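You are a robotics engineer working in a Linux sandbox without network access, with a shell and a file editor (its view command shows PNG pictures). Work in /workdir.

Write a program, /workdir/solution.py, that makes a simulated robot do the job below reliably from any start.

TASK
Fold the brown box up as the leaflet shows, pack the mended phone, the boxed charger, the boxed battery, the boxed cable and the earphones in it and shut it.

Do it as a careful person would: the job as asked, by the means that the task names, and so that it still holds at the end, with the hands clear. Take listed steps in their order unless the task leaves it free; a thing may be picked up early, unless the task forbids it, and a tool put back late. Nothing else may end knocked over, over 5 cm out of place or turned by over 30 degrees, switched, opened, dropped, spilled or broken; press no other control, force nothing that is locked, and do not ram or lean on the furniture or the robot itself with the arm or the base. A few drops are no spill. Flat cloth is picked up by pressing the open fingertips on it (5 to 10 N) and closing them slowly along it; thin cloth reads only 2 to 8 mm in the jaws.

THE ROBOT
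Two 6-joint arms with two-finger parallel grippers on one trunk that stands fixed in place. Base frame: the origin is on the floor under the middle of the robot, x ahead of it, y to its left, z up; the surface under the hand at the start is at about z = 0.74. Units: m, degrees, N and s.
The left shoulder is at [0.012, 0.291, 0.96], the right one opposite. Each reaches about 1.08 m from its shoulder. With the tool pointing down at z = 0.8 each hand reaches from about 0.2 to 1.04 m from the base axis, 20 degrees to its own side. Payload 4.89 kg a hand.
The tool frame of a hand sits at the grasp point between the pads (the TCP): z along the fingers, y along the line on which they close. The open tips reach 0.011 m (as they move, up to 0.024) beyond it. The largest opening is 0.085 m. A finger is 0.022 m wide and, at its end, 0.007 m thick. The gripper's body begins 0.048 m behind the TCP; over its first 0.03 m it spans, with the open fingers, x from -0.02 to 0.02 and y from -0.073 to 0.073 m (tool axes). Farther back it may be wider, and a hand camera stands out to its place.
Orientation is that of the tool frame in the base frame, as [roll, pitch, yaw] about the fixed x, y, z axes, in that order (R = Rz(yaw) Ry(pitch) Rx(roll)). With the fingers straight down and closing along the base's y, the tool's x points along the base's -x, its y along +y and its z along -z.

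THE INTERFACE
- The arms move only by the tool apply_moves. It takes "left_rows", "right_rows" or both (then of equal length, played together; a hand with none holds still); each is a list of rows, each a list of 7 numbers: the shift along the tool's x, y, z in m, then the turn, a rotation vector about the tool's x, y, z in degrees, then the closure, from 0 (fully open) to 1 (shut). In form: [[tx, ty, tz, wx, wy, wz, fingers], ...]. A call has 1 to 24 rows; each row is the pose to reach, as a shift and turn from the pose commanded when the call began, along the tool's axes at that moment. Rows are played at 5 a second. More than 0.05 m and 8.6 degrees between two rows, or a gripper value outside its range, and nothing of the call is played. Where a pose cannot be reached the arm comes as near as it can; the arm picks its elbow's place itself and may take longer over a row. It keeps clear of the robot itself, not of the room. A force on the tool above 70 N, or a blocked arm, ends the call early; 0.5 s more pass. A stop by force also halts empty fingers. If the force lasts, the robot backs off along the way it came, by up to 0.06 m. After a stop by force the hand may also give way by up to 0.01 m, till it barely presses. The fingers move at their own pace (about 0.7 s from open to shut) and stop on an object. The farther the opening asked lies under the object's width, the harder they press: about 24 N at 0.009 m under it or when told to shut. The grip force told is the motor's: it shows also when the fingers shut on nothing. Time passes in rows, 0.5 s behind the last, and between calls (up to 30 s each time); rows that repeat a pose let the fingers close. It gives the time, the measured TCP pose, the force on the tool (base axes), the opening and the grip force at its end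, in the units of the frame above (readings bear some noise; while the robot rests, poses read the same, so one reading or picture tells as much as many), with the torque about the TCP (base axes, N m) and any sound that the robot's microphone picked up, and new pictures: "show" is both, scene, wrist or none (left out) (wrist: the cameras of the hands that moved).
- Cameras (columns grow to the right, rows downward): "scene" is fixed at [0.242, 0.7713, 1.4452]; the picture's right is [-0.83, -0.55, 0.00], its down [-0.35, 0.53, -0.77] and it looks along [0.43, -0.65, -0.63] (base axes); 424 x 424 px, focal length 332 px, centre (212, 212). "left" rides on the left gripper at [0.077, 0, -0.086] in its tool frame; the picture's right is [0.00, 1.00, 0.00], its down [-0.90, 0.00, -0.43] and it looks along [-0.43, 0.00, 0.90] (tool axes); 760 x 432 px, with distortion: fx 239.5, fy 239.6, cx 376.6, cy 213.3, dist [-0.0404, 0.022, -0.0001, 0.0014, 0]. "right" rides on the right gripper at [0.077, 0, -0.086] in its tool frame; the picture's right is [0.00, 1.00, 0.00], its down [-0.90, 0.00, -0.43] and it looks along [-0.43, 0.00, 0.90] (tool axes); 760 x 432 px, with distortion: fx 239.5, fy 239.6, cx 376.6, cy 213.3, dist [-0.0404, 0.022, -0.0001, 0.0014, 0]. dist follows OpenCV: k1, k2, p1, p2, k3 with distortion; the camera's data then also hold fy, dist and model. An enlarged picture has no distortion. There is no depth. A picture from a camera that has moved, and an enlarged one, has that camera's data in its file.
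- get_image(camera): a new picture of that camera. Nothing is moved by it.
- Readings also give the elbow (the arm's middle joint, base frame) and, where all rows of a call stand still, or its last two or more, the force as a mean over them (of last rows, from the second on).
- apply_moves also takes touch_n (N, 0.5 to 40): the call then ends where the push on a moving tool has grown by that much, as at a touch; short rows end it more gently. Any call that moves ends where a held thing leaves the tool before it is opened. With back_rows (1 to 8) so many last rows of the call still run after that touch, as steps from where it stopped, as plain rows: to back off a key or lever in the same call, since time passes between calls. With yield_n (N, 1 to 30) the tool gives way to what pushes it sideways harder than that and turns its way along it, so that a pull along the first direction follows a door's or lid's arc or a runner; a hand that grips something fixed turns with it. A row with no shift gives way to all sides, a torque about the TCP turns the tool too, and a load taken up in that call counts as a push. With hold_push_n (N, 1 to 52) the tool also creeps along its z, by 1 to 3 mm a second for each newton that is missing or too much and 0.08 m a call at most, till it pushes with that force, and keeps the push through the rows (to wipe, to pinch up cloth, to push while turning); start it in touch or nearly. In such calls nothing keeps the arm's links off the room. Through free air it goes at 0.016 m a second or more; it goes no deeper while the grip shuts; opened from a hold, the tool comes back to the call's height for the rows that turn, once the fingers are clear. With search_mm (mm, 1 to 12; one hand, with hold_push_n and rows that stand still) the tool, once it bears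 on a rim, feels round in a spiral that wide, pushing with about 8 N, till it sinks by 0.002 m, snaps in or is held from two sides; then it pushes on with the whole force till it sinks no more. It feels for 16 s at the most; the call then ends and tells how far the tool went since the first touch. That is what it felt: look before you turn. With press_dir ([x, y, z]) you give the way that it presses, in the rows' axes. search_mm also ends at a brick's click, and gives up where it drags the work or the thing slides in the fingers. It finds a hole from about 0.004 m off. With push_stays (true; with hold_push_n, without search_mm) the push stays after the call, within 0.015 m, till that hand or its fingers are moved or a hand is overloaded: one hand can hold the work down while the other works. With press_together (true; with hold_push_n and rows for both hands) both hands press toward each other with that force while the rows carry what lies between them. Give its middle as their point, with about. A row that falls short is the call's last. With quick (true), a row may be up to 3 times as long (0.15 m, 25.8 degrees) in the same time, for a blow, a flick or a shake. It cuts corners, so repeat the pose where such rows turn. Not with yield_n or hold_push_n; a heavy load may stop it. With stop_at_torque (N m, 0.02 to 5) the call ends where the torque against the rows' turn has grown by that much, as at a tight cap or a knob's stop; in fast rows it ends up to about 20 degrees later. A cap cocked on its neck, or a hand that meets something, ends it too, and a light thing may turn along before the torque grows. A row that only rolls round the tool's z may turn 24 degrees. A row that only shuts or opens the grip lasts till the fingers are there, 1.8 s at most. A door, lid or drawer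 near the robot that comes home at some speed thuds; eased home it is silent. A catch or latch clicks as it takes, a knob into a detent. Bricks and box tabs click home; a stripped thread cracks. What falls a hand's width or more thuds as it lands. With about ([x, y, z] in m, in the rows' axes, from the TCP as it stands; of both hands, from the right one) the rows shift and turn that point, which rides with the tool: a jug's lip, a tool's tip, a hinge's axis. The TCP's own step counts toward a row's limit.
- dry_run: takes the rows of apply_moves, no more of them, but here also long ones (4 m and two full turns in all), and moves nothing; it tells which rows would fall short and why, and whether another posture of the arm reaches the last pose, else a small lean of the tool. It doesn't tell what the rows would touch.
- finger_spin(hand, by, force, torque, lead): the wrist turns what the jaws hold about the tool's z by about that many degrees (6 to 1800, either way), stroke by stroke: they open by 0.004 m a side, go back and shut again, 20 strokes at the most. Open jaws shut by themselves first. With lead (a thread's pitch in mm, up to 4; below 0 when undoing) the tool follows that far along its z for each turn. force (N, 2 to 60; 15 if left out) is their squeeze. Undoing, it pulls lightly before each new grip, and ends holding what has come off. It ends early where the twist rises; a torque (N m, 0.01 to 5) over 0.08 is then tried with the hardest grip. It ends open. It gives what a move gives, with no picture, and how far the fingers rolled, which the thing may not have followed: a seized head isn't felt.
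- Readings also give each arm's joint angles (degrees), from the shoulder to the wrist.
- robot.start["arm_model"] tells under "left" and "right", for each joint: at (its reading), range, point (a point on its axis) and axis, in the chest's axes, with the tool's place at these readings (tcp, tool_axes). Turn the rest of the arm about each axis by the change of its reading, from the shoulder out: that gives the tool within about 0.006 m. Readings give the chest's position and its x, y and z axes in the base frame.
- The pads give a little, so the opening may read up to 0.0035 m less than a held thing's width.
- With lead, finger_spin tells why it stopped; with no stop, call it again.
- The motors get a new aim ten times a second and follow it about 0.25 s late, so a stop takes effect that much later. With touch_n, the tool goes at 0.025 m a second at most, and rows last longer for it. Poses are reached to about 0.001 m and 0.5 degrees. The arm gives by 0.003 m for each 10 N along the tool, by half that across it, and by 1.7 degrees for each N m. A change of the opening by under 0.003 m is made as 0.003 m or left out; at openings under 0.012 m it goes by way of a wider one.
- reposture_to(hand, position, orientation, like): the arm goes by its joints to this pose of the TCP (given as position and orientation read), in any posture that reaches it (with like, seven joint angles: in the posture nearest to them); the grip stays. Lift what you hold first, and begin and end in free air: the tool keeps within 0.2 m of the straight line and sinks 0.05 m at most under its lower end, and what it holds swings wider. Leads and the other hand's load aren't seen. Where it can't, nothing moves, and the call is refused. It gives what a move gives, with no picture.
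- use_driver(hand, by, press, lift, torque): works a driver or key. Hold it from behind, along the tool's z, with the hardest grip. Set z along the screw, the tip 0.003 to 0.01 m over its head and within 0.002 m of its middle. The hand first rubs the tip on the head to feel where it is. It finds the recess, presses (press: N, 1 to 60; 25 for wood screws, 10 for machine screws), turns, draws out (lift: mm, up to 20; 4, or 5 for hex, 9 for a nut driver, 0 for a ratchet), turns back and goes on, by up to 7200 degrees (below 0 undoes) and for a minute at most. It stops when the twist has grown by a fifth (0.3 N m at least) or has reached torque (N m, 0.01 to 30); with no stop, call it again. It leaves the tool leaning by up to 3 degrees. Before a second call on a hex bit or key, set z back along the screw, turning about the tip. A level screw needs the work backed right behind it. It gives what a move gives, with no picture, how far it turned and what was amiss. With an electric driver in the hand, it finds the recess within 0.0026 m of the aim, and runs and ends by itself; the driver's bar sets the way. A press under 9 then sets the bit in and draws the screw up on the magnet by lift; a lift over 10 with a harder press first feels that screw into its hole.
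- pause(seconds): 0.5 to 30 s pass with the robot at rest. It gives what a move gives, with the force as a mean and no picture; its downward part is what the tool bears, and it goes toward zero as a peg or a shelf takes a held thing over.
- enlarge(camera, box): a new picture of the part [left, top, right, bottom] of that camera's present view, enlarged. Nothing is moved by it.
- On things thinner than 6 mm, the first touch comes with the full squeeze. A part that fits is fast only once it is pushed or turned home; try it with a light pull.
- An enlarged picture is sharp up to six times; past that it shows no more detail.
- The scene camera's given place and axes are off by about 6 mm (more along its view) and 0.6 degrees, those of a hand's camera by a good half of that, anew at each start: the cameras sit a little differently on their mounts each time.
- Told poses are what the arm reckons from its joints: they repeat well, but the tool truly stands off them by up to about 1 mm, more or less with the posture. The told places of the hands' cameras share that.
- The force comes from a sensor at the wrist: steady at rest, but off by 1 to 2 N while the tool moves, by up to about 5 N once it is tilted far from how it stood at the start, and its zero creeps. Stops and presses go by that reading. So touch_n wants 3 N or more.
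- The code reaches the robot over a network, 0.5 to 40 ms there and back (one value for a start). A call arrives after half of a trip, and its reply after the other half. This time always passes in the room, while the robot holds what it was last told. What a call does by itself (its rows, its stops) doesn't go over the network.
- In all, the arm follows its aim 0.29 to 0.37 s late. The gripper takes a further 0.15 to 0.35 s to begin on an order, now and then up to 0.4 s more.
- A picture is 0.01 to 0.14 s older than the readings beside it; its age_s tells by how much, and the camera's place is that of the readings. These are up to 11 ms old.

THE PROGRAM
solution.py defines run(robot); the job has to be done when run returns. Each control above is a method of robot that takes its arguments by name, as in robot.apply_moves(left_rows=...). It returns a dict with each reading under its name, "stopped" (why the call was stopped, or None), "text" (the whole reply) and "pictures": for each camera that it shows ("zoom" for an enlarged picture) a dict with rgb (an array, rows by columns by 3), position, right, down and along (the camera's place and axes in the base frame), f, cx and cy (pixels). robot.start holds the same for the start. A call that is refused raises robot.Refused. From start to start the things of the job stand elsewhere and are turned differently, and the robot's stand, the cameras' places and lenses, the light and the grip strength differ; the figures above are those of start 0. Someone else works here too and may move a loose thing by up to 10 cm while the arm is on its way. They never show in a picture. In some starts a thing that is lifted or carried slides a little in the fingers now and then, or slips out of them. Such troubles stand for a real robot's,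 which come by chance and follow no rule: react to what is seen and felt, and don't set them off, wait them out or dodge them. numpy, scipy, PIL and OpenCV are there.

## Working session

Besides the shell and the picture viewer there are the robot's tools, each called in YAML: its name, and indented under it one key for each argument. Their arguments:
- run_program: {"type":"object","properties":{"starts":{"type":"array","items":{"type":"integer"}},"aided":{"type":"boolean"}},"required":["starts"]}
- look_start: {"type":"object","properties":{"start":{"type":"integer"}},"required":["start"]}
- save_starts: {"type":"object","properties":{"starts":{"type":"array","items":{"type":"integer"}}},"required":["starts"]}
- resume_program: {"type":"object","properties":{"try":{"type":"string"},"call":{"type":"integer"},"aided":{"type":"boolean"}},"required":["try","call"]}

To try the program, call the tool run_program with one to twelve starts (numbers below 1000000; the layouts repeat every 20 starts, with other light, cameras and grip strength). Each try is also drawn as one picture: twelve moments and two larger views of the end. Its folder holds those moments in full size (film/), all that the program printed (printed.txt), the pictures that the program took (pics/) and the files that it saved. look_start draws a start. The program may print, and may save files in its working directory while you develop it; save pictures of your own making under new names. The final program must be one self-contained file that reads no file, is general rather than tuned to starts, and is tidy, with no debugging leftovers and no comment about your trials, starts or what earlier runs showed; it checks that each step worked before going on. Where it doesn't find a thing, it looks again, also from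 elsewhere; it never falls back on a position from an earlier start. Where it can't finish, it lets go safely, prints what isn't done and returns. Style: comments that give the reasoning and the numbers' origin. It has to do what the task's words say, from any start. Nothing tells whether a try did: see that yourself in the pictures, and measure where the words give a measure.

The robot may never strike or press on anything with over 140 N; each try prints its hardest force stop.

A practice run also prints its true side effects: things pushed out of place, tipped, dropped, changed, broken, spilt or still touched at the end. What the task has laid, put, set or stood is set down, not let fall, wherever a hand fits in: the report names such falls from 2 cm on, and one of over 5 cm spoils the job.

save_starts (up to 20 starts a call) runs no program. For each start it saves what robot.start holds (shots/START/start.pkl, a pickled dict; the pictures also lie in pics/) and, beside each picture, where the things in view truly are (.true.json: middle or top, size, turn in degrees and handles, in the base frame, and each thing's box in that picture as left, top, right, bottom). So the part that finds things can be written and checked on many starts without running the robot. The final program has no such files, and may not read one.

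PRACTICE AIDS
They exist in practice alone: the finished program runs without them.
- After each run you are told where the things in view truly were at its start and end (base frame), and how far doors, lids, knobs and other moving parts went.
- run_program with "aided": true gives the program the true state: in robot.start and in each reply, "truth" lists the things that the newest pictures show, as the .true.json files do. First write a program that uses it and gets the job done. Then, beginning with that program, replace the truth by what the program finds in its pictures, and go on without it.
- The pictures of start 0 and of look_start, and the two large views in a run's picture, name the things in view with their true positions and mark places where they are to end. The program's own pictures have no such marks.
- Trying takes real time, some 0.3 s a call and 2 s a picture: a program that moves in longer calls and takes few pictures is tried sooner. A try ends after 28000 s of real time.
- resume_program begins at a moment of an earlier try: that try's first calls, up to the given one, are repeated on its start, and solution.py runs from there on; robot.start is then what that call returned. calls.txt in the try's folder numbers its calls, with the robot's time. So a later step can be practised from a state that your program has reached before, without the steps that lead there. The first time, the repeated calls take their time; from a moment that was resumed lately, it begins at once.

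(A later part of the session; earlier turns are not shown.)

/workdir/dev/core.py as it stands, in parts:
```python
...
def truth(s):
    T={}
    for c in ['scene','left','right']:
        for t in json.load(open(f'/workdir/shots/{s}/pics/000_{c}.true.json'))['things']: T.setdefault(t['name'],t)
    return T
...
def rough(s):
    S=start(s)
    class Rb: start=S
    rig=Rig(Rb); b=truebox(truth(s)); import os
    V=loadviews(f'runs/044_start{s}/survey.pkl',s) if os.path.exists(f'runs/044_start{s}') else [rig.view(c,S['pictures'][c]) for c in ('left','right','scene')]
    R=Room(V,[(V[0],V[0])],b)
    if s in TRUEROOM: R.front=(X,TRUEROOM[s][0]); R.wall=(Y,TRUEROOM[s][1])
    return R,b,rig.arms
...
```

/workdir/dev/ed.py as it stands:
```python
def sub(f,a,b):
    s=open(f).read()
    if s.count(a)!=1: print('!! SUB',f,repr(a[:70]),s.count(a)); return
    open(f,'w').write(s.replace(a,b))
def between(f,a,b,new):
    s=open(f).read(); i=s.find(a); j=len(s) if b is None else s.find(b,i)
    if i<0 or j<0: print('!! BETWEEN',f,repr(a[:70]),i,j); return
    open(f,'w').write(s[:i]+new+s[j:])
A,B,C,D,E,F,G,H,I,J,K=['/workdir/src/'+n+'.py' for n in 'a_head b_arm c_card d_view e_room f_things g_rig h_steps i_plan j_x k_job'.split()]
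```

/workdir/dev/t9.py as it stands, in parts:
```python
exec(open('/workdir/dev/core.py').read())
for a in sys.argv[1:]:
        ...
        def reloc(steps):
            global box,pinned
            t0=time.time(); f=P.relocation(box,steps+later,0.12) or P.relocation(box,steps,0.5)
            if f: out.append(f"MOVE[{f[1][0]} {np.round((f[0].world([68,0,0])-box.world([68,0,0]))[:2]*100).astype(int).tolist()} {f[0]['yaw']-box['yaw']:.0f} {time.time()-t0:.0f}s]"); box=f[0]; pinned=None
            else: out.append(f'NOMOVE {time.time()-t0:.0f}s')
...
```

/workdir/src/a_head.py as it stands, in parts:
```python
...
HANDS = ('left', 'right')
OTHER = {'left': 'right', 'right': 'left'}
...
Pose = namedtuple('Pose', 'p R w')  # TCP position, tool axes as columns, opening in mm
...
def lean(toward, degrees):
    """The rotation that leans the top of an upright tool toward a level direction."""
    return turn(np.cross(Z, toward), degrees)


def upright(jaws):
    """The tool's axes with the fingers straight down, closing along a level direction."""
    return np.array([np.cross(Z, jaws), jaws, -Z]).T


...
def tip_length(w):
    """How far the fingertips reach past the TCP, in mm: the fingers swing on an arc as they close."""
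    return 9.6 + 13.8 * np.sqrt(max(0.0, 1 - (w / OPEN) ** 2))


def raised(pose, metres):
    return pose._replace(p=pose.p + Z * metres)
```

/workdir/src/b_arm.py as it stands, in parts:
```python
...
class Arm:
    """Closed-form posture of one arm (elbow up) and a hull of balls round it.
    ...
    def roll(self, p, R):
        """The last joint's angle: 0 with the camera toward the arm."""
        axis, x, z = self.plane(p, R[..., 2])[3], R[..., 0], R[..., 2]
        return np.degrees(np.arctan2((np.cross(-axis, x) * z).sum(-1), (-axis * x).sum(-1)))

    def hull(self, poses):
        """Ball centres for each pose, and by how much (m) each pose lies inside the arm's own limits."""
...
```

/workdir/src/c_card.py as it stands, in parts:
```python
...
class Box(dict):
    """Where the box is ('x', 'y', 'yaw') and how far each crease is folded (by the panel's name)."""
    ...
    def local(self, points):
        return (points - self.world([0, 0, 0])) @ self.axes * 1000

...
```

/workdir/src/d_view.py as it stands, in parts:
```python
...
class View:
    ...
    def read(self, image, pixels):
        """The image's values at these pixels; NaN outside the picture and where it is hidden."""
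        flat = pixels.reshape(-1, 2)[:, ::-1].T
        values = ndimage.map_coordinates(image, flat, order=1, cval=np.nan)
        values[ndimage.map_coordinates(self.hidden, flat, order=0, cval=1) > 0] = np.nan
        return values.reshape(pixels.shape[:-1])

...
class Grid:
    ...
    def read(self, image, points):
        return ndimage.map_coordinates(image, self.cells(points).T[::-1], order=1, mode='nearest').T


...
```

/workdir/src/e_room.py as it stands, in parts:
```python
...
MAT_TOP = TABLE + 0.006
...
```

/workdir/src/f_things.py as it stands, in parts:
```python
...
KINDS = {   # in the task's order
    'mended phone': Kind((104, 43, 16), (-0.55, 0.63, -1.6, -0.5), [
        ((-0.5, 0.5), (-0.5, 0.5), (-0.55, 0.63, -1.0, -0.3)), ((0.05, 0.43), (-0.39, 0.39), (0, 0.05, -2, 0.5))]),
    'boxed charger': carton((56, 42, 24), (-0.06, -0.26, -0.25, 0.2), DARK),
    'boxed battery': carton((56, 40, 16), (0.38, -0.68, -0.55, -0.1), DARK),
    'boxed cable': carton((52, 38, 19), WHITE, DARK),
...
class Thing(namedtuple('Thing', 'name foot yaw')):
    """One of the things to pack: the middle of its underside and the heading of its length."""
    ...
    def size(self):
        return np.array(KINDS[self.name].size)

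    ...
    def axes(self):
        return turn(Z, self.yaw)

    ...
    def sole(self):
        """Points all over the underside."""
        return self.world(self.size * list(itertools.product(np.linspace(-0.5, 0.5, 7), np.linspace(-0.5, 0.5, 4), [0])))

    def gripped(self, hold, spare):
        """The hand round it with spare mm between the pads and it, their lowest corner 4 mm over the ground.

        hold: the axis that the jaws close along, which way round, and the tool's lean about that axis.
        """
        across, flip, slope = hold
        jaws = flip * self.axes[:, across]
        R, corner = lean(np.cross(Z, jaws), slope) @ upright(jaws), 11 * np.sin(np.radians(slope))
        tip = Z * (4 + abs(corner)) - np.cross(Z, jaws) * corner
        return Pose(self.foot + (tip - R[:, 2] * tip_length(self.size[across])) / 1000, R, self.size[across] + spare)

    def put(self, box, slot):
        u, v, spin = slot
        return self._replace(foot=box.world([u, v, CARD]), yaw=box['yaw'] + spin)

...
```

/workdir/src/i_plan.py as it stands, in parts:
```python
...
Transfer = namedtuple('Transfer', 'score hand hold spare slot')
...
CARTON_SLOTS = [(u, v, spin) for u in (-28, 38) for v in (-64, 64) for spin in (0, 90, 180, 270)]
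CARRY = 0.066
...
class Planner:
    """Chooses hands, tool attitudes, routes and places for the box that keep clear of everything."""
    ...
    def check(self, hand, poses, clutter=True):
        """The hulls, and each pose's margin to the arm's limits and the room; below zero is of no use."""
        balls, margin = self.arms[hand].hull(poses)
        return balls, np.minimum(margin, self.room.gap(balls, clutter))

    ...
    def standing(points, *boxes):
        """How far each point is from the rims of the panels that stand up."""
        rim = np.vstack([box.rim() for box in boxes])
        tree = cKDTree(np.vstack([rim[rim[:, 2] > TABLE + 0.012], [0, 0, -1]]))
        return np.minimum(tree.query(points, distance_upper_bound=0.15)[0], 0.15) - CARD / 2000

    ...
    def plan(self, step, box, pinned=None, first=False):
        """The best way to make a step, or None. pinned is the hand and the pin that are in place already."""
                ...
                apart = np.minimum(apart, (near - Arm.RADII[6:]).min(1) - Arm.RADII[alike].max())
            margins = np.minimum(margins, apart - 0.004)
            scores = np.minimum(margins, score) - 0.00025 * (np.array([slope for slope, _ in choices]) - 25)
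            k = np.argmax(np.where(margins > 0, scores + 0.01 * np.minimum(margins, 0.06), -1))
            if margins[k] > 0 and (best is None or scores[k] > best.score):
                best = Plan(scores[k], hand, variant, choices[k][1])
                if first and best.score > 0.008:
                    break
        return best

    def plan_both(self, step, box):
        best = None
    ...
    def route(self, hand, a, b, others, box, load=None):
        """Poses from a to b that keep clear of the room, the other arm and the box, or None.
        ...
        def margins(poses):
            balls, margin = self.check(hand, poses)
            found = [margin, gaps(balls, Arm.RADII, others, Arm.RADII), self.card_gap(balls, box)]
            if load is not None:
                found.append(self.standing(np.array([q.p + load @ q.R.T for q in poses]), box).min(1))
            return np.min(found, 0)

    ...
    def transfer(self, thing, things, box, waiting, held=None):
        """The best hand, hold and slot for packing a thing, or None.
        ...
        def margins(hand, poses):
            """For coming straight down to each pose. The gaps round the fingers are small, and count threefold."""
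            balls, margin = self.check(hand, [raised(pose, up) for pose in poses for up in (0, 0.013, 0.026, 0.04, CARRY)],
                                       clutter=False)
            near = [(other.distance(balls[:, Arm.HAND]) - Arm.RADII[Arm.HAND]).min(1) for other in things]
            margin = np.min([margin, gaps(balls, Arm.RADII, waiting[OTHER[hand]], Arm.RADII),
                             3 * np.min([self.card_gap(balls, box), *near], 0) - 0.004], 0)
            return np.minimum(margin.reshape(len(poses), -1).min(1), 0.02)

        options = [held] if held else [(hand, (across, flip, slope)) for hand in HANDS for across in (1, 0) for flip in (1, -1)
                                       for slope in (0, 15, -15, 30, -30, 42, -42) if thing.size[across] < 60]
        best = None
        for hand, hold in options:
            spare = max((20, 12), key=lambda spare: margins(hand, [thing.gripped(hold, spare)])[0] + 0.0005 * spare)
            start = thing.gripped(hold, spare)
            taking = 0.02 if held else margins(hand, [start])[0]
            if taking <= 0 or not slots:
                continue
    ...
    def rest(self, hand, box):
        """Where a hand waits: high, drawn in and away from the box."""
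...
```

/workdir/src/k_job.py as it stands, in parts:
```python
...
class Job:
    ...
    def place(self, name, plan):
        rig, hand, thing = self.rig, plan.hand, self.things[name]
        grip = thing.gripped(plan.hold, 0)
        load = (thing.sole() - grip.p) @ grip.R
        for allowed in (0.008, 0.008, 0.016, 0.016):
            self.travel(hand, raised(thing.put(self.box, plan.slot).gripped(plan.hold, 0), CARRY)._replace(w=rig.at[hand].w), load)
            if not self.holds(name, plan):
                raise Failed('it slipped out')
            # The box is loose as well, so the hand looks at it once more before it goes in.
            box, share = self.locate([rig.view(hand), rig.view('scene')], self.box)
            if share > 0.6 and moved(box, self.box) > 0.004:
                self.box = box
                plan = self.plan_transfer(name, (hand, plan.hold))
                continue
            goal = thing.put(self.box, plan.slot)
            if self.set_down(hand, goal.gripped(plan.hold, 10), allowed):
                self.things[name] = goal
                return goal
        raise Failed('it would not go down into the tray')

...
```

```bash
cd /workdir; python3 - <<'E'
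exec(open('dev/ed.py').read())
between(F,"    def gripped(","    def put(",'''    def gripped(self, hold, spare):
        """The hand round it, with spare mm between the pads and it.

        hold: the axis that the jaws close along and which way round, the tool's lean about that axis, and how
        high (mm) the pads' lowest corner stays over the ground.
        """
        across, flip, slope, clear = hold
        jaws = flip * self.axes[:, across]
        R, corner = lean(np.cross(Z, jaws), slope) @ upright(jaws), 11 * np.sin(np.radians(slope))
        tip = Z * (clear + abs(corner)) - np.cross(Z, jaws) * corner
        return Pose(self.foot + (tip - R[:, 2] * tip_length(self.size[across])) / 1000, R, self.size[across] + spare)

''')
between(I,"        options = [held] if held","        return best\n\n    def rest",'''        holds = [(across, flip, slope, clear) for across in (1, 0) if thing.size[across] < 60 for flip in (1, -1)
                 for slope in (0, 12, -12, 24, -24, 34, -34, 44, -44) for clear in (4, thing.size[2] - 10)]
        best = None
        for hand, hold in [held] if held else itertools.product(HANDS, holds):
            start = thing.gripped(hold, 0)
            taking, spare = max(zip(margins(hand, [start._replace(w=start.w + spare) for spare in (20, 12)]), (20, 12)),
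                                key=lambda entry: entry[0] + 0.0005 * entry[1])
            if held:
                taking = 0.02
            if taking <= 0 or not slots:
                continue
            ends = [thing.put(box, slot).gripped(hold, 8) for slot in slots]
            for slot, end, placing in zip(slots, ends, margins(hand, ends)):
                twist = abs(self.arms[hand].roll(*end[:2]) - self.arms[hand].roll(*start[:2]))
                score = (min(taking, placing) + 0.2 * (taking + placing) + 0.0005 * (spare - 20 - hold[3])
                         - 0.0002 * abs(hold[2]) + 0.004 * hold[0] - twist / 60000)
                if placing > 0 and (best is None or score > best.score):
                    best = Transfer(score, hand, hold, spare, slot); self.dbg = (taking, placing)
''')
sub(K,"goal.gripped(plan.hold, 10)","goal.gripped(plan.hold, 8)")
E
cat > dev/t24.py <<'E'
exec(open('/workdir/dev/core.py').read())
lay=sys.argv[1]
if lay=='A':
    PHONE_SLOTS=[(48,v,s) for v in (-44,44) for s in (90,270)]; CARTON_SLOTS=[(u,v,s) for u,v in ((-14,-65),(-14,0),(-14,65),(48,42),(48,-42)) for s in (90,270)]
for s in map(int,sys.argv[2:]):
    room,_,arms=rough(s); box=Box(pickle.load(open(f'dev/cache/box{s}.pkl','rb'))); T=truth(s)
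    if not all(n in T for n in KINDS): print(s,'missing',[n for n in KINDS if n not in T])
    P=Planner(arms,room); things={n:Thing(n,np.array([*T[n]['centre'][:2],MAT_TOP]),T[n]['yaw']) for n in KINDS if n in T}
    waiting={h:arms[h].hull([P.rest(h,box)])[0][0] for h in HANDS}; out=[]; t0=time.time()
    for n in things:
        th=things[n]; p=P.transfer(th,[t for t in things.values() if t.name!=n],box,waiting)
        if p is None: out.append('NONE'); continue
        g=th.gripped(p.hold,0); goal=th.put(box,p.slot); path=P.route(p.hand,raised(g,CARRY),raised(goal.gripped(p.hold,0),CARRY),waiting[OTHER[p.hand]],box,(th.sole()-g.p)@g.R)
        out.append(f"{p.hand[0]}{'LW'[p.hold[0]]}{p.hold[2]}/{p.hold[3]} {P.dbg[0]*1000:.0f},{P.dbg[1]*1000:.0f} "+('NOWAY' if not path else f"h{(max(q.p[2] for q in path)-g.p[2])*1000:.0f}")); things[n]=goal
    print(f'{s:2d}',' '.join(f'{o:20s}' for o in out),f'{time.time()-t0:.0f}s',flush=True)
E
export OMP_NUM_THREADS=1 OPENBLAS_NUM_THREADS=1; (python3 dev/t24.py A $(seq 0 19) > /tmp/a.txt 2>&1 &  python3 dev/t24.py B $(seq 0 19) > /tmp/b.txt 2>&1; wait); cat /tmp/a.txt; echo; cat /tmp/b.txt
```

```text
 0 NONE                 rW0/4 20,20 h66      rW0/4 20,20 h66      rW0/4 20,20 h66      lL0/4 20,20 h66      2s
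 1 NONE                 lW24/4 20,19 h66     lW0/4 20,20 h66      rW34/9 4,17 h66      lL-24/9 20,20 h66    2s
 2 NONE                 rW0/4 20,20 h66      rW0/4 20,20 h66      rW0/4 20,20 h66      rL0/4 18,20 h66      2s
 3 NONE                 rW-12/4 20,20 h66    rW0/4 20,20 h66      rW34/9 20,20 h66     rL-12/4 20,20 h66    2s
 4 NONE                 rW0/4 20,20 h66      rW0/4 20,20 h66      rW0/4 20,20 h66      rL0/4 20,20 h66      3s
 5 NONE                 rW0/4 20,20 h66      rW12/4 20,20 h66     rW0/4 20,20 h66      rL24/4 14,20 h66     2s
 6 NONE                 rW0/4 20,20 h66      rW0/4 20,20 h66      rL24/4 20,20 h66     rW12/4 20,20 h66     2s
 7 NONE                 lW0/4 20,20 h66      lW12/4 20,20 h66     lL24/4 20,20 h66     lL24/4 20,20 h66     2s
 8 NONE                 rW12/4 20,20 h66     rW0/4 20,20 h66      rW24/4 20,20 h66     rL0/4 20,20 h66      2s
 9 NONE                 rW0/4 20,20 h66      rW0/4 20,20 h66      rW0/4 20,20 h66      rL0/4 20,20 h66      2s
10 NONE                 rW-12/4 20,20 h66    rW0/4 20,20 h66      rW0/4 20,20 h66      rL0/4 20,20 h66      2s
11 NONE                 rW0/4 20,20 h66      rW0/4 20,20 h66      rL-12/4 20,20 h66    rL-12/4 20,20 h66    2s
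12 NONE                 rW0/4 20,20 h66      rW0/4 20,20 h66      rW0/4 20,20 h66      rL0/4 19,20 h66      3s
13 NONE                 rW-24/4 20,19 h66    rW0/4 20,20 h66      rW-24/4 20,20 h66    rL0/4 20,20 h66      2s
14 NONE                 rW0/4 20,20 h66      rW0/4 20,20 h66      rW0/4 20,20 h66      rL24/4 20,20 h66     2s
15 NONE                 rW0/4 20,20 h66      rW0/4 20,20 h66      rW0/4 20,20 h66      rL-12/4 19,20 h66    2s
16 NONE                 rW0/4 20,20 h66      rW0/4 20,20 h66      rW0/4 20,20 h66      rL0/4 20,20 h66      2s
17 NONE                 rW0/4 20,20 h66      rW0/4 20,20 h66      rW12/4 20,20 h66     rL0/4 20,20 h66      2s
18 NONE                 rW-12/4 20,20 h66    rW0/4 20,20 h66      rW-12/4 20,20 h66    rL0/4 20,20 h66      2s
19 NONE                 rW0/4 20,20 h66      rW0/4 20,20 h66      rL-24/4 20,20 h66    rL-24/4 20,20 h66    2s

 0 rW0/4 20,20 h66      rW0/14 20,8 h66      rW12/6 20,11 h66     rW0/9 20,11 h66      rW0/9 20,8 h66       3s
 1 lW0/4 20,20 h66      lW24/14 20,8 h66     lW-12/6 20,10 h66    rW34/9 4,1 h66       lW24/9 20,8 h66      2s
 2 rW0/4 20,20 h66      rW0/14 20,8 h66      rW12/6 20,10 h66     rW0/9 20,11 h66      rW0/9 18,8 h66       3s
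 3 rW0/4 20,20 h66      rW12/4 20,4 h66      rW12/6 20,11 h66     rW24/9 11,10 h66     rW0/9 16,8 h66       2s
 4 rW0/4 20,20 h66      rW0/14 20,8 h66      rW-12/6 20,11 h66    lW0/9 20,11 h66      rW0/9 20,8 h66       3s
 5 rW0/4 20,20 h66      rW0/14 20,8 h66      rW12/6 20,11 h66     rW0/9 20,11 h66      rW-24/9 20,7 h66     2s
 6 rW0/4 20,20 h66      rW0/14 20,8 h66      rW-12/6 20,11 h66    rW34/9 10,2 h66      rW12/9 20,7 h66      2s
 7 lW0/4 20,20 h66      lW0/14 20,8 h66      lW12/6 20,10 h66     NONE                 lL24/9 20,2 h66      2s
 8 rW0/4 20,20 h66      rW0/14 16,8 h66      rW-12/6 20,11 h66    rW24/9 20,11 h66     rW0/9 20,8 h66       2s
 9 rW0/4 20,20 h66      rW0/14 20,8 h66      rW12/6 20,11 h66     rW0/9 20,11 h66      rW0/9 20,8 h66       3s
10 rW-34/4 20,20 h66    rW-12/4 20,4 h66     rW12/6 20,11 h66     rW0/9 20,11 h66      rW0/9 20,8 h66       3s
11 rW0/4 20,20 h66      rW0/14 20,8 h66      rW-12/6 20,11 h66    NONE                 rL-12/4 20,2 h66     2s
12 rW0/4 20,20 h66      rW0/14 20,8 h66      rW12/6 20,11 h66     rW0/9 20,11 h66      rW0/9 19,8 h66       3s
13 rW24/4 20,20 h66     rW-24/14 20,8 h66    rW-12/6 20,10 h66    rW-24/9 20,11 h66    rW0/9 20,8 h66       2s
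14 rW0/4 20,20 h66      rW0/14 20,8 h66      rW12/6 20,11 h66     rW0/9 20,11 h66      rW-24/9 20,7 h66     3s
15 rW0/4 20,20 h66      rW0/14 20,8 h66      rW12/6 20,11 h66     rW0/9 20,11 h66      rW24/9 20,8 h66      3s
16 NONE                 rW0/14 20,8 h66      rW-12/6 20,11 h66    rW0/9 20,11 h65      rW0/9 20,8 h66       2s
17 rW0/4 20,20 h66      rW0/14 20,8 h66      rW-12/6 20,11 h66    rW0/9 16,11 h66      rW0/9 20,8 h66       3s
18 rW0/4 20,20 h66      rW-12/4 20,4 h66     rW12/6 20,11 h66     rW12/9 20,10 h66     rW0/9 20,8 h66       3s
19 lW0/4 20,20 h66      rW0/14 20,8 h66      rW-12/6 20,11 h66    NONE                 rL-12/4 9,2 h66      2s
```

```bash
cd /workdir; cat > /tmp/d.py <<'E'
exec(open('/workdir/dev/core.py').read())
for s,slot in ((0,(48,-44,90)),(16,(4,0,0))):
    room,_,arms=rough(s); box=Box(pickle.load(open(f'dev/cache/box{s}.pkl','rb'))); T=truth(s); P=Planner(arms,room)
    n='mended phone'; th=Thing(n,np.array([*T[n]['centre'][:2],MAT_TOP]),T[n]['yaw']); print(s,th,box.local(th.foot),room.wall,room.front)
    for t in (th,th.put(box,slot)):
      for flip in (1,-1):
        q=t.gripped((1,flip,0,4),8); b,m=P.check('right',[q],False); g=P.standing(b[0],box)-Arm.RADII; print(m*1000,arms['right'].hull([q])[1]*1000,g.argmin(),g.min()*1000,box.local(b[0,g.argmin()]))
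E
python3 /tmp/d.py
```

```text
0 Thing(name='mended phone', foot=array([ 0.765, -0.308,  0.746]), yaw=103.0) [ 248.418  -300.5162    6.    ] (array([0., 1., 0.]), -0.59) (array([1., 0., 0.]), 0.39)
[51.8639] [60.2073] 4 90.5 [-107.5074 -517.2419  522.5203]
[51.8639] [89.7927] 4 90.5 [-107.5074 -517.2419  522.5203]
[48.8639] [110.5511] 26 -1.636246755440043 [ 77.5    -44.      37.8639]
[32.2509] [32.2509] 25 -1.636246755440043 [ 77.5    -44.      37.8639]
16 Thing(name='mended phone', foot=array([ 0.748, -0.405,  0.746]), yaw=4.0) [ 230.5942 -381.4283    6.    ] (array([0., 1., 0.]), -0.56) (array([1., 0., 0.]), 0.488)
[-23.4613] [128.0667] 4 90.5 [-146.6683 -529.5966  536.2198]
[-23.4613] [-1.0274] 4 90.5 [-146.6683 -529.5966  536.2198]
[48.8639] [121.8545] 20 44.584768032168235 [-73.       0.     120.5039]
[28.1455] [28.1455] 20 44.20561023138002 [ 81.      -0.     120.5039]
```

```bash
cd /workdir && ls && wc -l src/*.py && ls dev && cat src/f_things.py
```

```text
__pycache__
dev
overview.py
pics
runs
shots
solution.py
src
start0
    69 src/a_head.py
    80 src/b_arm.py
   115 src/c_card.py
   247 src/d_view.py
   150 src/e_room.py
   153 src/f_things.py
   124 src/g_rig.py
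   389 src/h_steps.py
   295 src/i_plan.py
   436 src/k_job.py
  2058 total
_blob.py
cache
core.py
e1.py
e10.py
e11.py
e12.py
e13.py
e14.py
e15.py
e16.py
e2.py
e3.py
e4.py
e5.py
e6.py
e7.py
e8.py
e9.py
ed.py
geom.py
hook.py
lib.py
lib0.py
mk.sh
ortho.py
prim.py
r1.py
r2.py
res.py
s1.py
show.py
t1.py
t10.py
t11.py
t12.py
t13.py
t14.py
t15.py
t16.py
t2.py
t20.py
t21.py
t22.py
t23.py
t24.py
t3.py
t4.py
t5.py
t6.py
t7.py
t8.py
t9.py
tops.py
x1.py
x2.py
x3.py
x4.py
x5.py
# ---------------------------------------------------------------------------------------------- seeing the things

# Colours are measured against the bare bench: log(red / green), log(blue / green), and the least and the most of
# log(brightness), which runs from shade to full light.
BENCH, ON_MAT = (0, 0, -0.7, 0.1), (-0.02, 0.05, -1.6, -0.85)
BROWN, SHADED = (0.14, -0.2, -0.8, 0), (0.25, -0.4, -1.5, -0.4)
WHITE, DARK = (-0.02, 0.06, -0.1, 0.4), (0, 0.05, -1.7, -0.8)

# Size in mm, and the prints on top, each as its x and y spans (shares of the size) and its colour, painted in turn.
Kind = namedtuple('Kind', 'size flank prints')


def carton(size, colour, stripe):
    """A coloured carton with its name across the top and the brand in a stripe; lettering blurs to a mixed colour."""
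    red, blue, dim, bright = colour
    mixed = (0.55 * red, 0.55 * blue, -0.85, -0.25) if stripe is DARK else (0.3 * red, 0.3 * blue, -0.3, 0.3)
    name = (0.85 * red, 0.85 * blue, dim - 0.4, bright + 0.1)
    return Kind(size, (red, blue, dim - 0.7, bright - 0.15), [
        ((-0.5, 0.5), (-0.5, 0.5), colour), ((-0.42, 0.42), (-0.2, 0.05), name),
        ((-0.5, 0.5), (0.2, 0.5), stripe), ((-0.34, 0.34), (0.26, 0.43), mixed)])


KINDS = {   # in the task's order
    'mended phone': Kind((104, 43, 16), (-0.55, 0.63, -1.6, -0.5), [
        ((-0.5, 0.5), (-0.5, 0.5), (-0.55, 0.63, -1.0, -0.3)), ((0.05, 0.43), (-0.39, 0.39), (0, 0.05, -2, 0.5))]),
    'boxed charger': carton((56, 42, 24), (-0.06, -0.26, -0.25, 0.2), DARK),
    'boxed battery': carton((56, 40, 16), (0.38, -0.68, -0.55, -0.1), DARK),
    'boxed cable': carton((52, 38, 19), WHITE, DARK),
    'earphones': carton((44, 40, 19), (0.33, 0.55, -0.55, 0.0), WHITE),
}


class Thing(namedtuple('Thing', 'name foot yaw')):
    """One of the things to pack: the middle of its underside and the heading of its length."""

    @property
    def size(self):
        return np.array(KINDS[self.name].size)

    @property
    def axes(self):
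        return turn(Z, self.yaw)

    def world(self, points):
        return self.foot + np.asarray(points) @ self.axes.T / 1000

    def corners(self):
        return self.world(self.size * list(itertools.product((-0.5, 0.5), (-0.5, 0.5), (0, 1))))

    def distance(self, points):
        beyond = abs((points - self.foot) @ self.axes - Z * self.size / 2000) - self.size / 2000
        return np.linalg.norm(np.maximum(beyond, 0), axis=-1)

    def sole(self):
        """Points all over the underside."""
        return self.world(self.size * list(itertools.product(np.linspace(-0.5, 0.5, 7), np.linspace(-0.5, 0.5, 4), [0])))

    def gripped(self, hold, spare):
        """The hand round it, with spare mm between the pads and it.

        hold: the axis that the jaws close along and which way round, the tool's lean about that axis, and how
        high (mm) the pads' lowest corner stays over the ground.
        """
        across, flip, slope, clear = hold
        jaws = flip * self.axes[:, across]
        R, corner = lean(np.cross(Z, jaws), slope) @ upright(jaws), 11 * np.sin(np.radians(slope))
        tip = Z * (clear + abs(corner)) - np.cross(Z, jaws) * corner
        return Pose(self.foot + (tip - R[:, 2] * tip_length(self.size[across])) / 1000, R, self.size[across] + spare)

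    def put(self, box, slot):
        u, v, spin = slot
        return self._replace(foot=box.world([u, v, CARD]), yaw=box['yaw'] + spin)

    def packed(self, box):
        """Whether it lies in the tray, clear of where the flap and the wings come down."""
        u, v, _ = box.local(self.corners()).T
        return u.min() > -63 and u.max() < 77 and abs(v).max() < 102


class Finder:
    """Finds the things in one picture, each by sliding its coloured outline over the picture as seen from above."""

    def __init__(self, view, box, room):
        self.view, self.box, self.room = view, box, room
        logs = np.log(cv2.GaussianBlur(view.rgb.astype(np.float32), (0, 0), 0.7) + 6)
        card, mat = silhouette(box, view.project, view.light.shape), np.zeros(view.light.shape, np.uint8)
        fill(mat, view.project(room.mat + Z * (MAT_TOP - TABLE)))
        spots = room.spots[::2, ::2].reshape(-1, 3)
        spots = spots[(room.depth(spots) > 0.01) & (spots @ room.wall[0] > room.wall[1] + 0.01)]
        pixels = view.project(spots)
        bare = np.flatnonzero(view.read((card | mat).astype(float), pixels) == 0)
        bare = bare[np.argsort(np.linalg.norm(spots[bare] - view.place[0], axis=1))[:2500]]
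        samples = np.array([view.read(logs[..., k], pixels[bare]) for k in range(3)]).T
        if len(samples) < 30:
            raise Failed('the picture shows no bench to judge colours by')
        red, green, blue = (logs - np.median(samples[samples.sum(1) >= np.median(samples.sum(1))], 0)).transpose(2, 0, 1)
        self.reading = red - green, blue - green, (red + green + blue) / 3
        # What lies behind a thing is known but for a few pixels, which helps with the white carton above all.
        self.ground = np.min([np.where(cv2.dilate(where.astype(np.uint8), np.ones((9, 9), np.uint8)), self.unlike(colour), 6)
                              for colour, where in ((BENCH, (card | mat) == 0), (ON_MAT, mat), (BROWN, card), (SHADED, card))], 0)

    def unlike(self, colour):
        """Per pixel its squared distance from a colour, in units of that colour's spread, up to 6."""
        red, blue, light = self.reading
        hue = np.hypot(red - colour[0], blue - colour[1]) / (0.08 + 0.16 * np.hypot(*colour[:2]))
        return np.minimum(hue ** 2 + ((light - np.clip(light, *colour[2:])) / 0.15) ** 2, 6)

    def level(self, point):
        """The height of what a thing lies on there: tray, mat or bench."""
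        if (abs(self.box.local(point)[:2]) < (82, 112)).all():
            return TABLE + CARD / 1000
        on_mat = cv2.pointPolygonTest(self.room.mat[:, :2].astype(np.float32), tuple(map(float, point[:2])), False) > 0
        return MAT_TOP if on_mat else TABLE

    def match(self, thing, maps, reach, cell, yaws):
        """The best place within reach (m), and the mean gain and misfit of the pixels that the thing covers there."""
        kind, eye, top = KINDS[thing.name], self.view.place[0], thing.world(Z * thing.size)[2]
        half = thing.size[0] / 2000 + 0.025
        grid, stencil = Grid(thing.foot, reach + half, cell), Grid(thing.foot, half, cell)
        spots = grid.points(top)
        pixels = self.view.project(spots).astype(np.float32)
        on_bench = (self.room.depth(spots) > -0.02) & (spots @ self.room.wall[0] > self.room.wall[1])
        gains = [cv2.remap(gain, pixels, None, cv2.INTER_LINEAR) * on_bench for gain in maps]
        found = []
        for yaw in yaws:
            turned = thing._replace(yaw=yaw)
            corners = turned.corners()
            cells = stencil.cells(eye + (corners - eye) * (top - eye[2]) / (corners[:, 2:] - eye[2]))
            painted = np.zeros((stencil.size, stencil.size), np.uint8)
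            fill(painted, cv2.convexHull(cells.astype(np.float32))[:, 0])
            for k, ((x0, x1), (y0, y1), _) in enumerate(kind.prints):
                fill(painted, stencil.cells(turned.world(thing.size * [[x0, y0, 0], [x1, y0, 0], [x1, y1, 0], [x0, y1, 0]])), k + 2)
            score = sum(cv2.matchTemplate(gain, (painted == k + 1).astype(np.float32), cv2.TM_CCORR)
                        for k, gain in enumerate(gains))
            _, best, _, place = cv2.minMaxLoc(score)
            foot = np.array([*(grid.corner + cell * (np.array(place) + stencil.size // 2)), 0])
            found.append((best, best / (painted > 0).sum(), turned._replace(foot=foot + Z * self.level(foot))))
        return max(found, key=lambda entry: entry[0])[:0:-1]

    def find(self, name, near, reach):
        """The thing, if it shows within reach (m) of a point; else None."""
        kind = KINDS[name]
        maps = [(self.ground - self.unlike(colour)).astype(np.float32)
                for colour in [kind.flank] + [colour for *_, colour in kind.prints]]
        near = np.array([*near[:2], self.level(near)])
        thing, _ = self.match(Thing(name, near, 0), maps, reach, 0.002, range(0, 360, 10))
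        thing, _ = self.match(thing, maps, 0.016, 0.001, thing.yaw + np.r_[-8:9:4, 172:189:4])
        thing, gain = self.match(thing, maps, 0.003, 0.0005, thing.yaw + np.arange(-3, 3.1, 1))
        # A thing in full view gains 4 to 5 of the possible 6; the white carton less, if it lies on the pale bench.
        self.share = gain
        return thing if gain > (1.2 if name == 'boxed cable' else 1.8) else None
```

```bash
cd /workdir && cat src/a_head.py src/b_arm.py
```

```text
"""Fold the brown box as its leaflet shows, pack the five things in it and shut it.

Lengths in the robot's base frame are in metres. Lengths on the box are in millimetres, in the box's
own frame: u from the front wall to the back wall, v to the left, z up, origin under the middle of the
base. Angles are in degrees; a crease reads 0 when flat and 90 when folded square.
"""
import itertools
from collections import namedtuple

import cv2
import numpy as np
from scipy import ndimage
from scipy.spatial import cKDTree
from scipy.spatial.transform import Rotation

X, Y, Z = np.eye(3)
HANDS = ('left', 'right')
OTHER = {'left': 'right', 'right': 'left'}
TABLE = 0.74                        # height of the bench top, from the robot's description
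OPEN = 85.0                         # widest opening of the jaws, mm
CAMERA = np.array([0.077, 0, -0.086])   # a hand camera's place, and its right, down and along, in the tool's frame
CAMERA_AXES = np.array([[0, 1, 0], [-0.903, 0, -0.43], [-0.43, 0, 0.903]]).T

Pose = namedtuple('Pose', 'p R w')  # TCP position, tool axes as columns, opening in mm


class Failed(Exception):
    """A step that could not be done."""


def unit(v):
    return v / np.linalg.norm(v, axis=-1, keepdims=True)


def turn(axis, degrees):
    return cv2.Rodrigues(unit(np.asarray(axis, float)) * np.radians(degrees))[0]


def heading(degrees):
    return np.array([np.cos(np.radians(degrees)), np.sin(np.radians(degrees)), 0.0])


def lean(toward, degrees):
    """The rotation that leans the top of an upright tool toward a level direction."""
    return turn(np.cross(Z, toward), degrees)


def upright(jaws):
    """The tool's axes with the fingers straight down, closing along a level direction."""
    return np.array([np.cross(Z, jaws), jaws, -Z]).T


def wrap(degrees):
    return (degrees + 180) % 360 - 180


def angle_between(a, b):
    return np.degrees(np.arccos(np.clip((np.trace(a.T @ b) - 1) / 2, -1, 1)))


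def tip_length(w):
    """How far the fingertips reach past the TCP, in mm: the fingers swing on an arc as they close."""
    return 9.6 + 13.8 * np.sqrt(max(0.0, 1 - (w / OPEN) ** 2))


def raised(pose, metres):
    return pose._replace(p=pose.p + Z * metres)


# ---------------------------------------------------------------------------------------------- arms

class Arm:
    """Closed-form posture of one arm (elbow up) and a hull of balls round it.

    The robot keeps clear of itself but not of the room, and its wrist stands out 0.19 m sideways from
    the tool, so poses are checked against this hull before they are used.
    """
    UPPER, FORE, WRIST, TOOL, OFFSET = 0.425, 0.392, 0.1, 0.242, 0.134   # from robot.start['arm_model']
    RADII = np.array([.056] * 4 + [.058] * 2 + [.042] * 6 + [.043] * 7 + [.042, .028]
                     + [.022] * 2 + [.017] * 2 + [.010] * 2 + [.009] * 2)
    LINKS, FOREARM, HAND, ALL_BUT_TIPS = slice(0, 16), slice(6, 13), slice(19, None), slice(0, -4)

    def __init__(self, start, name):
        self.base = np.array(start['chest position']) + start['arm_model'][name]['point'][0]
        self.inward = -1.0 if name == 'left' else 1.0

    def plane(self, p, z):
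        """The wrist centre, the arm plane's forward and inward directions and the fifth joint's axis."""
        wrist = p - self.TOOL * z
        d = wrist - self.base
        far = np.maximum(np.hypot(d[..., 0], d[..., 1]), self.OFFSET)
        swing = np.arctan2(d[..., 1], d[..., 0]) - self.inward * np.arcsin(self.OFFSET / far)
        ahead = np.stack([np.cos(swing), np.sin(swing), 0 * swing], -1)
        left = np.cross(Z, ahead)
        return wrist, ahead, self.inward * left, unit(np.cross(z, left))

    def roll(self, p, R):
        """The last joint's angle: 0 with the camera toward the arm."""
        axis, x, z = self.plane(p, R[..., 2])[3], R[..., 0], R[..., 2]
        return np.degrees(np.arctan2((np.cross(-axis, x) * z).sum(-1), (-axis * x).sum(-1)))

    def hull(self, poses):
        """Ball centres for each pose, and by how much (m) each pose lies inside the arm's own limits."""
        p, R = np.array([q.p for q in poses]), np.array([q.R for q in poses])
        half = np.array([[q.w / 2000] for q in poses])
        y, z = R[..., 1], R[..., 2]
        wrist, ahead, inward, axis = self.plane(p, z)
        d = wrist - self.WRIST * axis - self.base
        out, up = (d * ahead).sum(-1), d[:, 2]
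        span = np.hypot(out, up)
        rise = np.arctan2(up, out) + np.arccos(np.clip(
            (self.UPPER ** 2 + span ** 2 - self.FORE ** 2) / (2 * self.UPPER * span), -1, 1))
        elbow = self.base + self.UPPER * (np.cos(rise)[:, None] * ahead + np.sin(rise)[:, None] * Z)
        end = self.base + out[:, None] * ahead + up[:, None] * Z
        balls = [self.base + k * (elbow - self.base) + 0.138 * inward for k in (0.4, 0.6, 0.8, 1.0)]
        balls += [elbow + k * inward for k in (0.027, 0.085)]
        balls += [elbow + k * (end - elbow) + 0.007 * inward for k in np.arange(1, 7) / 7]
        balls += [end + k * inward for k in (-0.013, 0.035, 0.085, 0.134)]
        balls += [wrist - 0.05 * axis, wrist - 0.015 * z, wrist + 0.06 * z, p - 0.095 * z]
        balls += [p + R @ CAMERA - 0.006 * z]
        tip = p + z * [[tip_length(q.w) / 1000] for q in poses]
        for back, wide in ((0.088, 0.028 + half / 2), (0.058, 0.016 + half), (0.03, 0.004 + half), (0.009, 0.002 + half)):
            balls += [tip - back * z + wide * y, tip - back * z - wide * y]
        balls = np.stack(balls, 1)
        own = gaps(balls[:, self.HAND], self.RADII[self.HAND], balls[:, self.FOREARM], self.RADII[self.FOREARM])
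        # The elbow stays 15 degrees short of straight and the last joint 10 degrees short of its stops.
        return balls, np.min([0.81 - span, span - 0.2, (165 - abs(self.roll(p, R))) / 1000, own], 0)

    def line(self, a, b):
        """Poses from a to b, one per row, that take the last joint the way round that it can go."""
        rolls = self.roll(a.p, a.R), self.roll(b.p, b.R)
        count = 1
        while True:
            k = np.arange(count + 1)[:, None] / count
            p, z = a.p + k * (b.p - a.p), unit(a.R[:, 2] + k * (b.R[:, 2] - a.R[:, 2]))
            axis, roll = self.plane(p, z)[3], np.radians(rolls[0] + k * (rolls[1] - rolls[0]))
            x = -axis * np.cos(roll) - np.cross(z, axis) * np.sin(roll)
            R = np.stack([x, np.cross(z, x), z], -1)
            if np.linalg.norm(p[1] - p[0]) <= 0.04 and max(map(angle_between, R, R[1:])) <= 7.5:
                return [Pose(pi, Ri, b.w) for pi, Ri in zip(p[1:], R[1:])]
            count += 1 + count // 8


def gaps(a, radii_a, b, radii_b):
    """The narrowest gap between two sets of balls; leading axes broadcast."""
    d = np.linalg.norm(a[..., :, None, :] - b[..., None, :, :], axis=-1)
    return (d - radii_a[:, None] - radii_b).min((-1, -2))
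```

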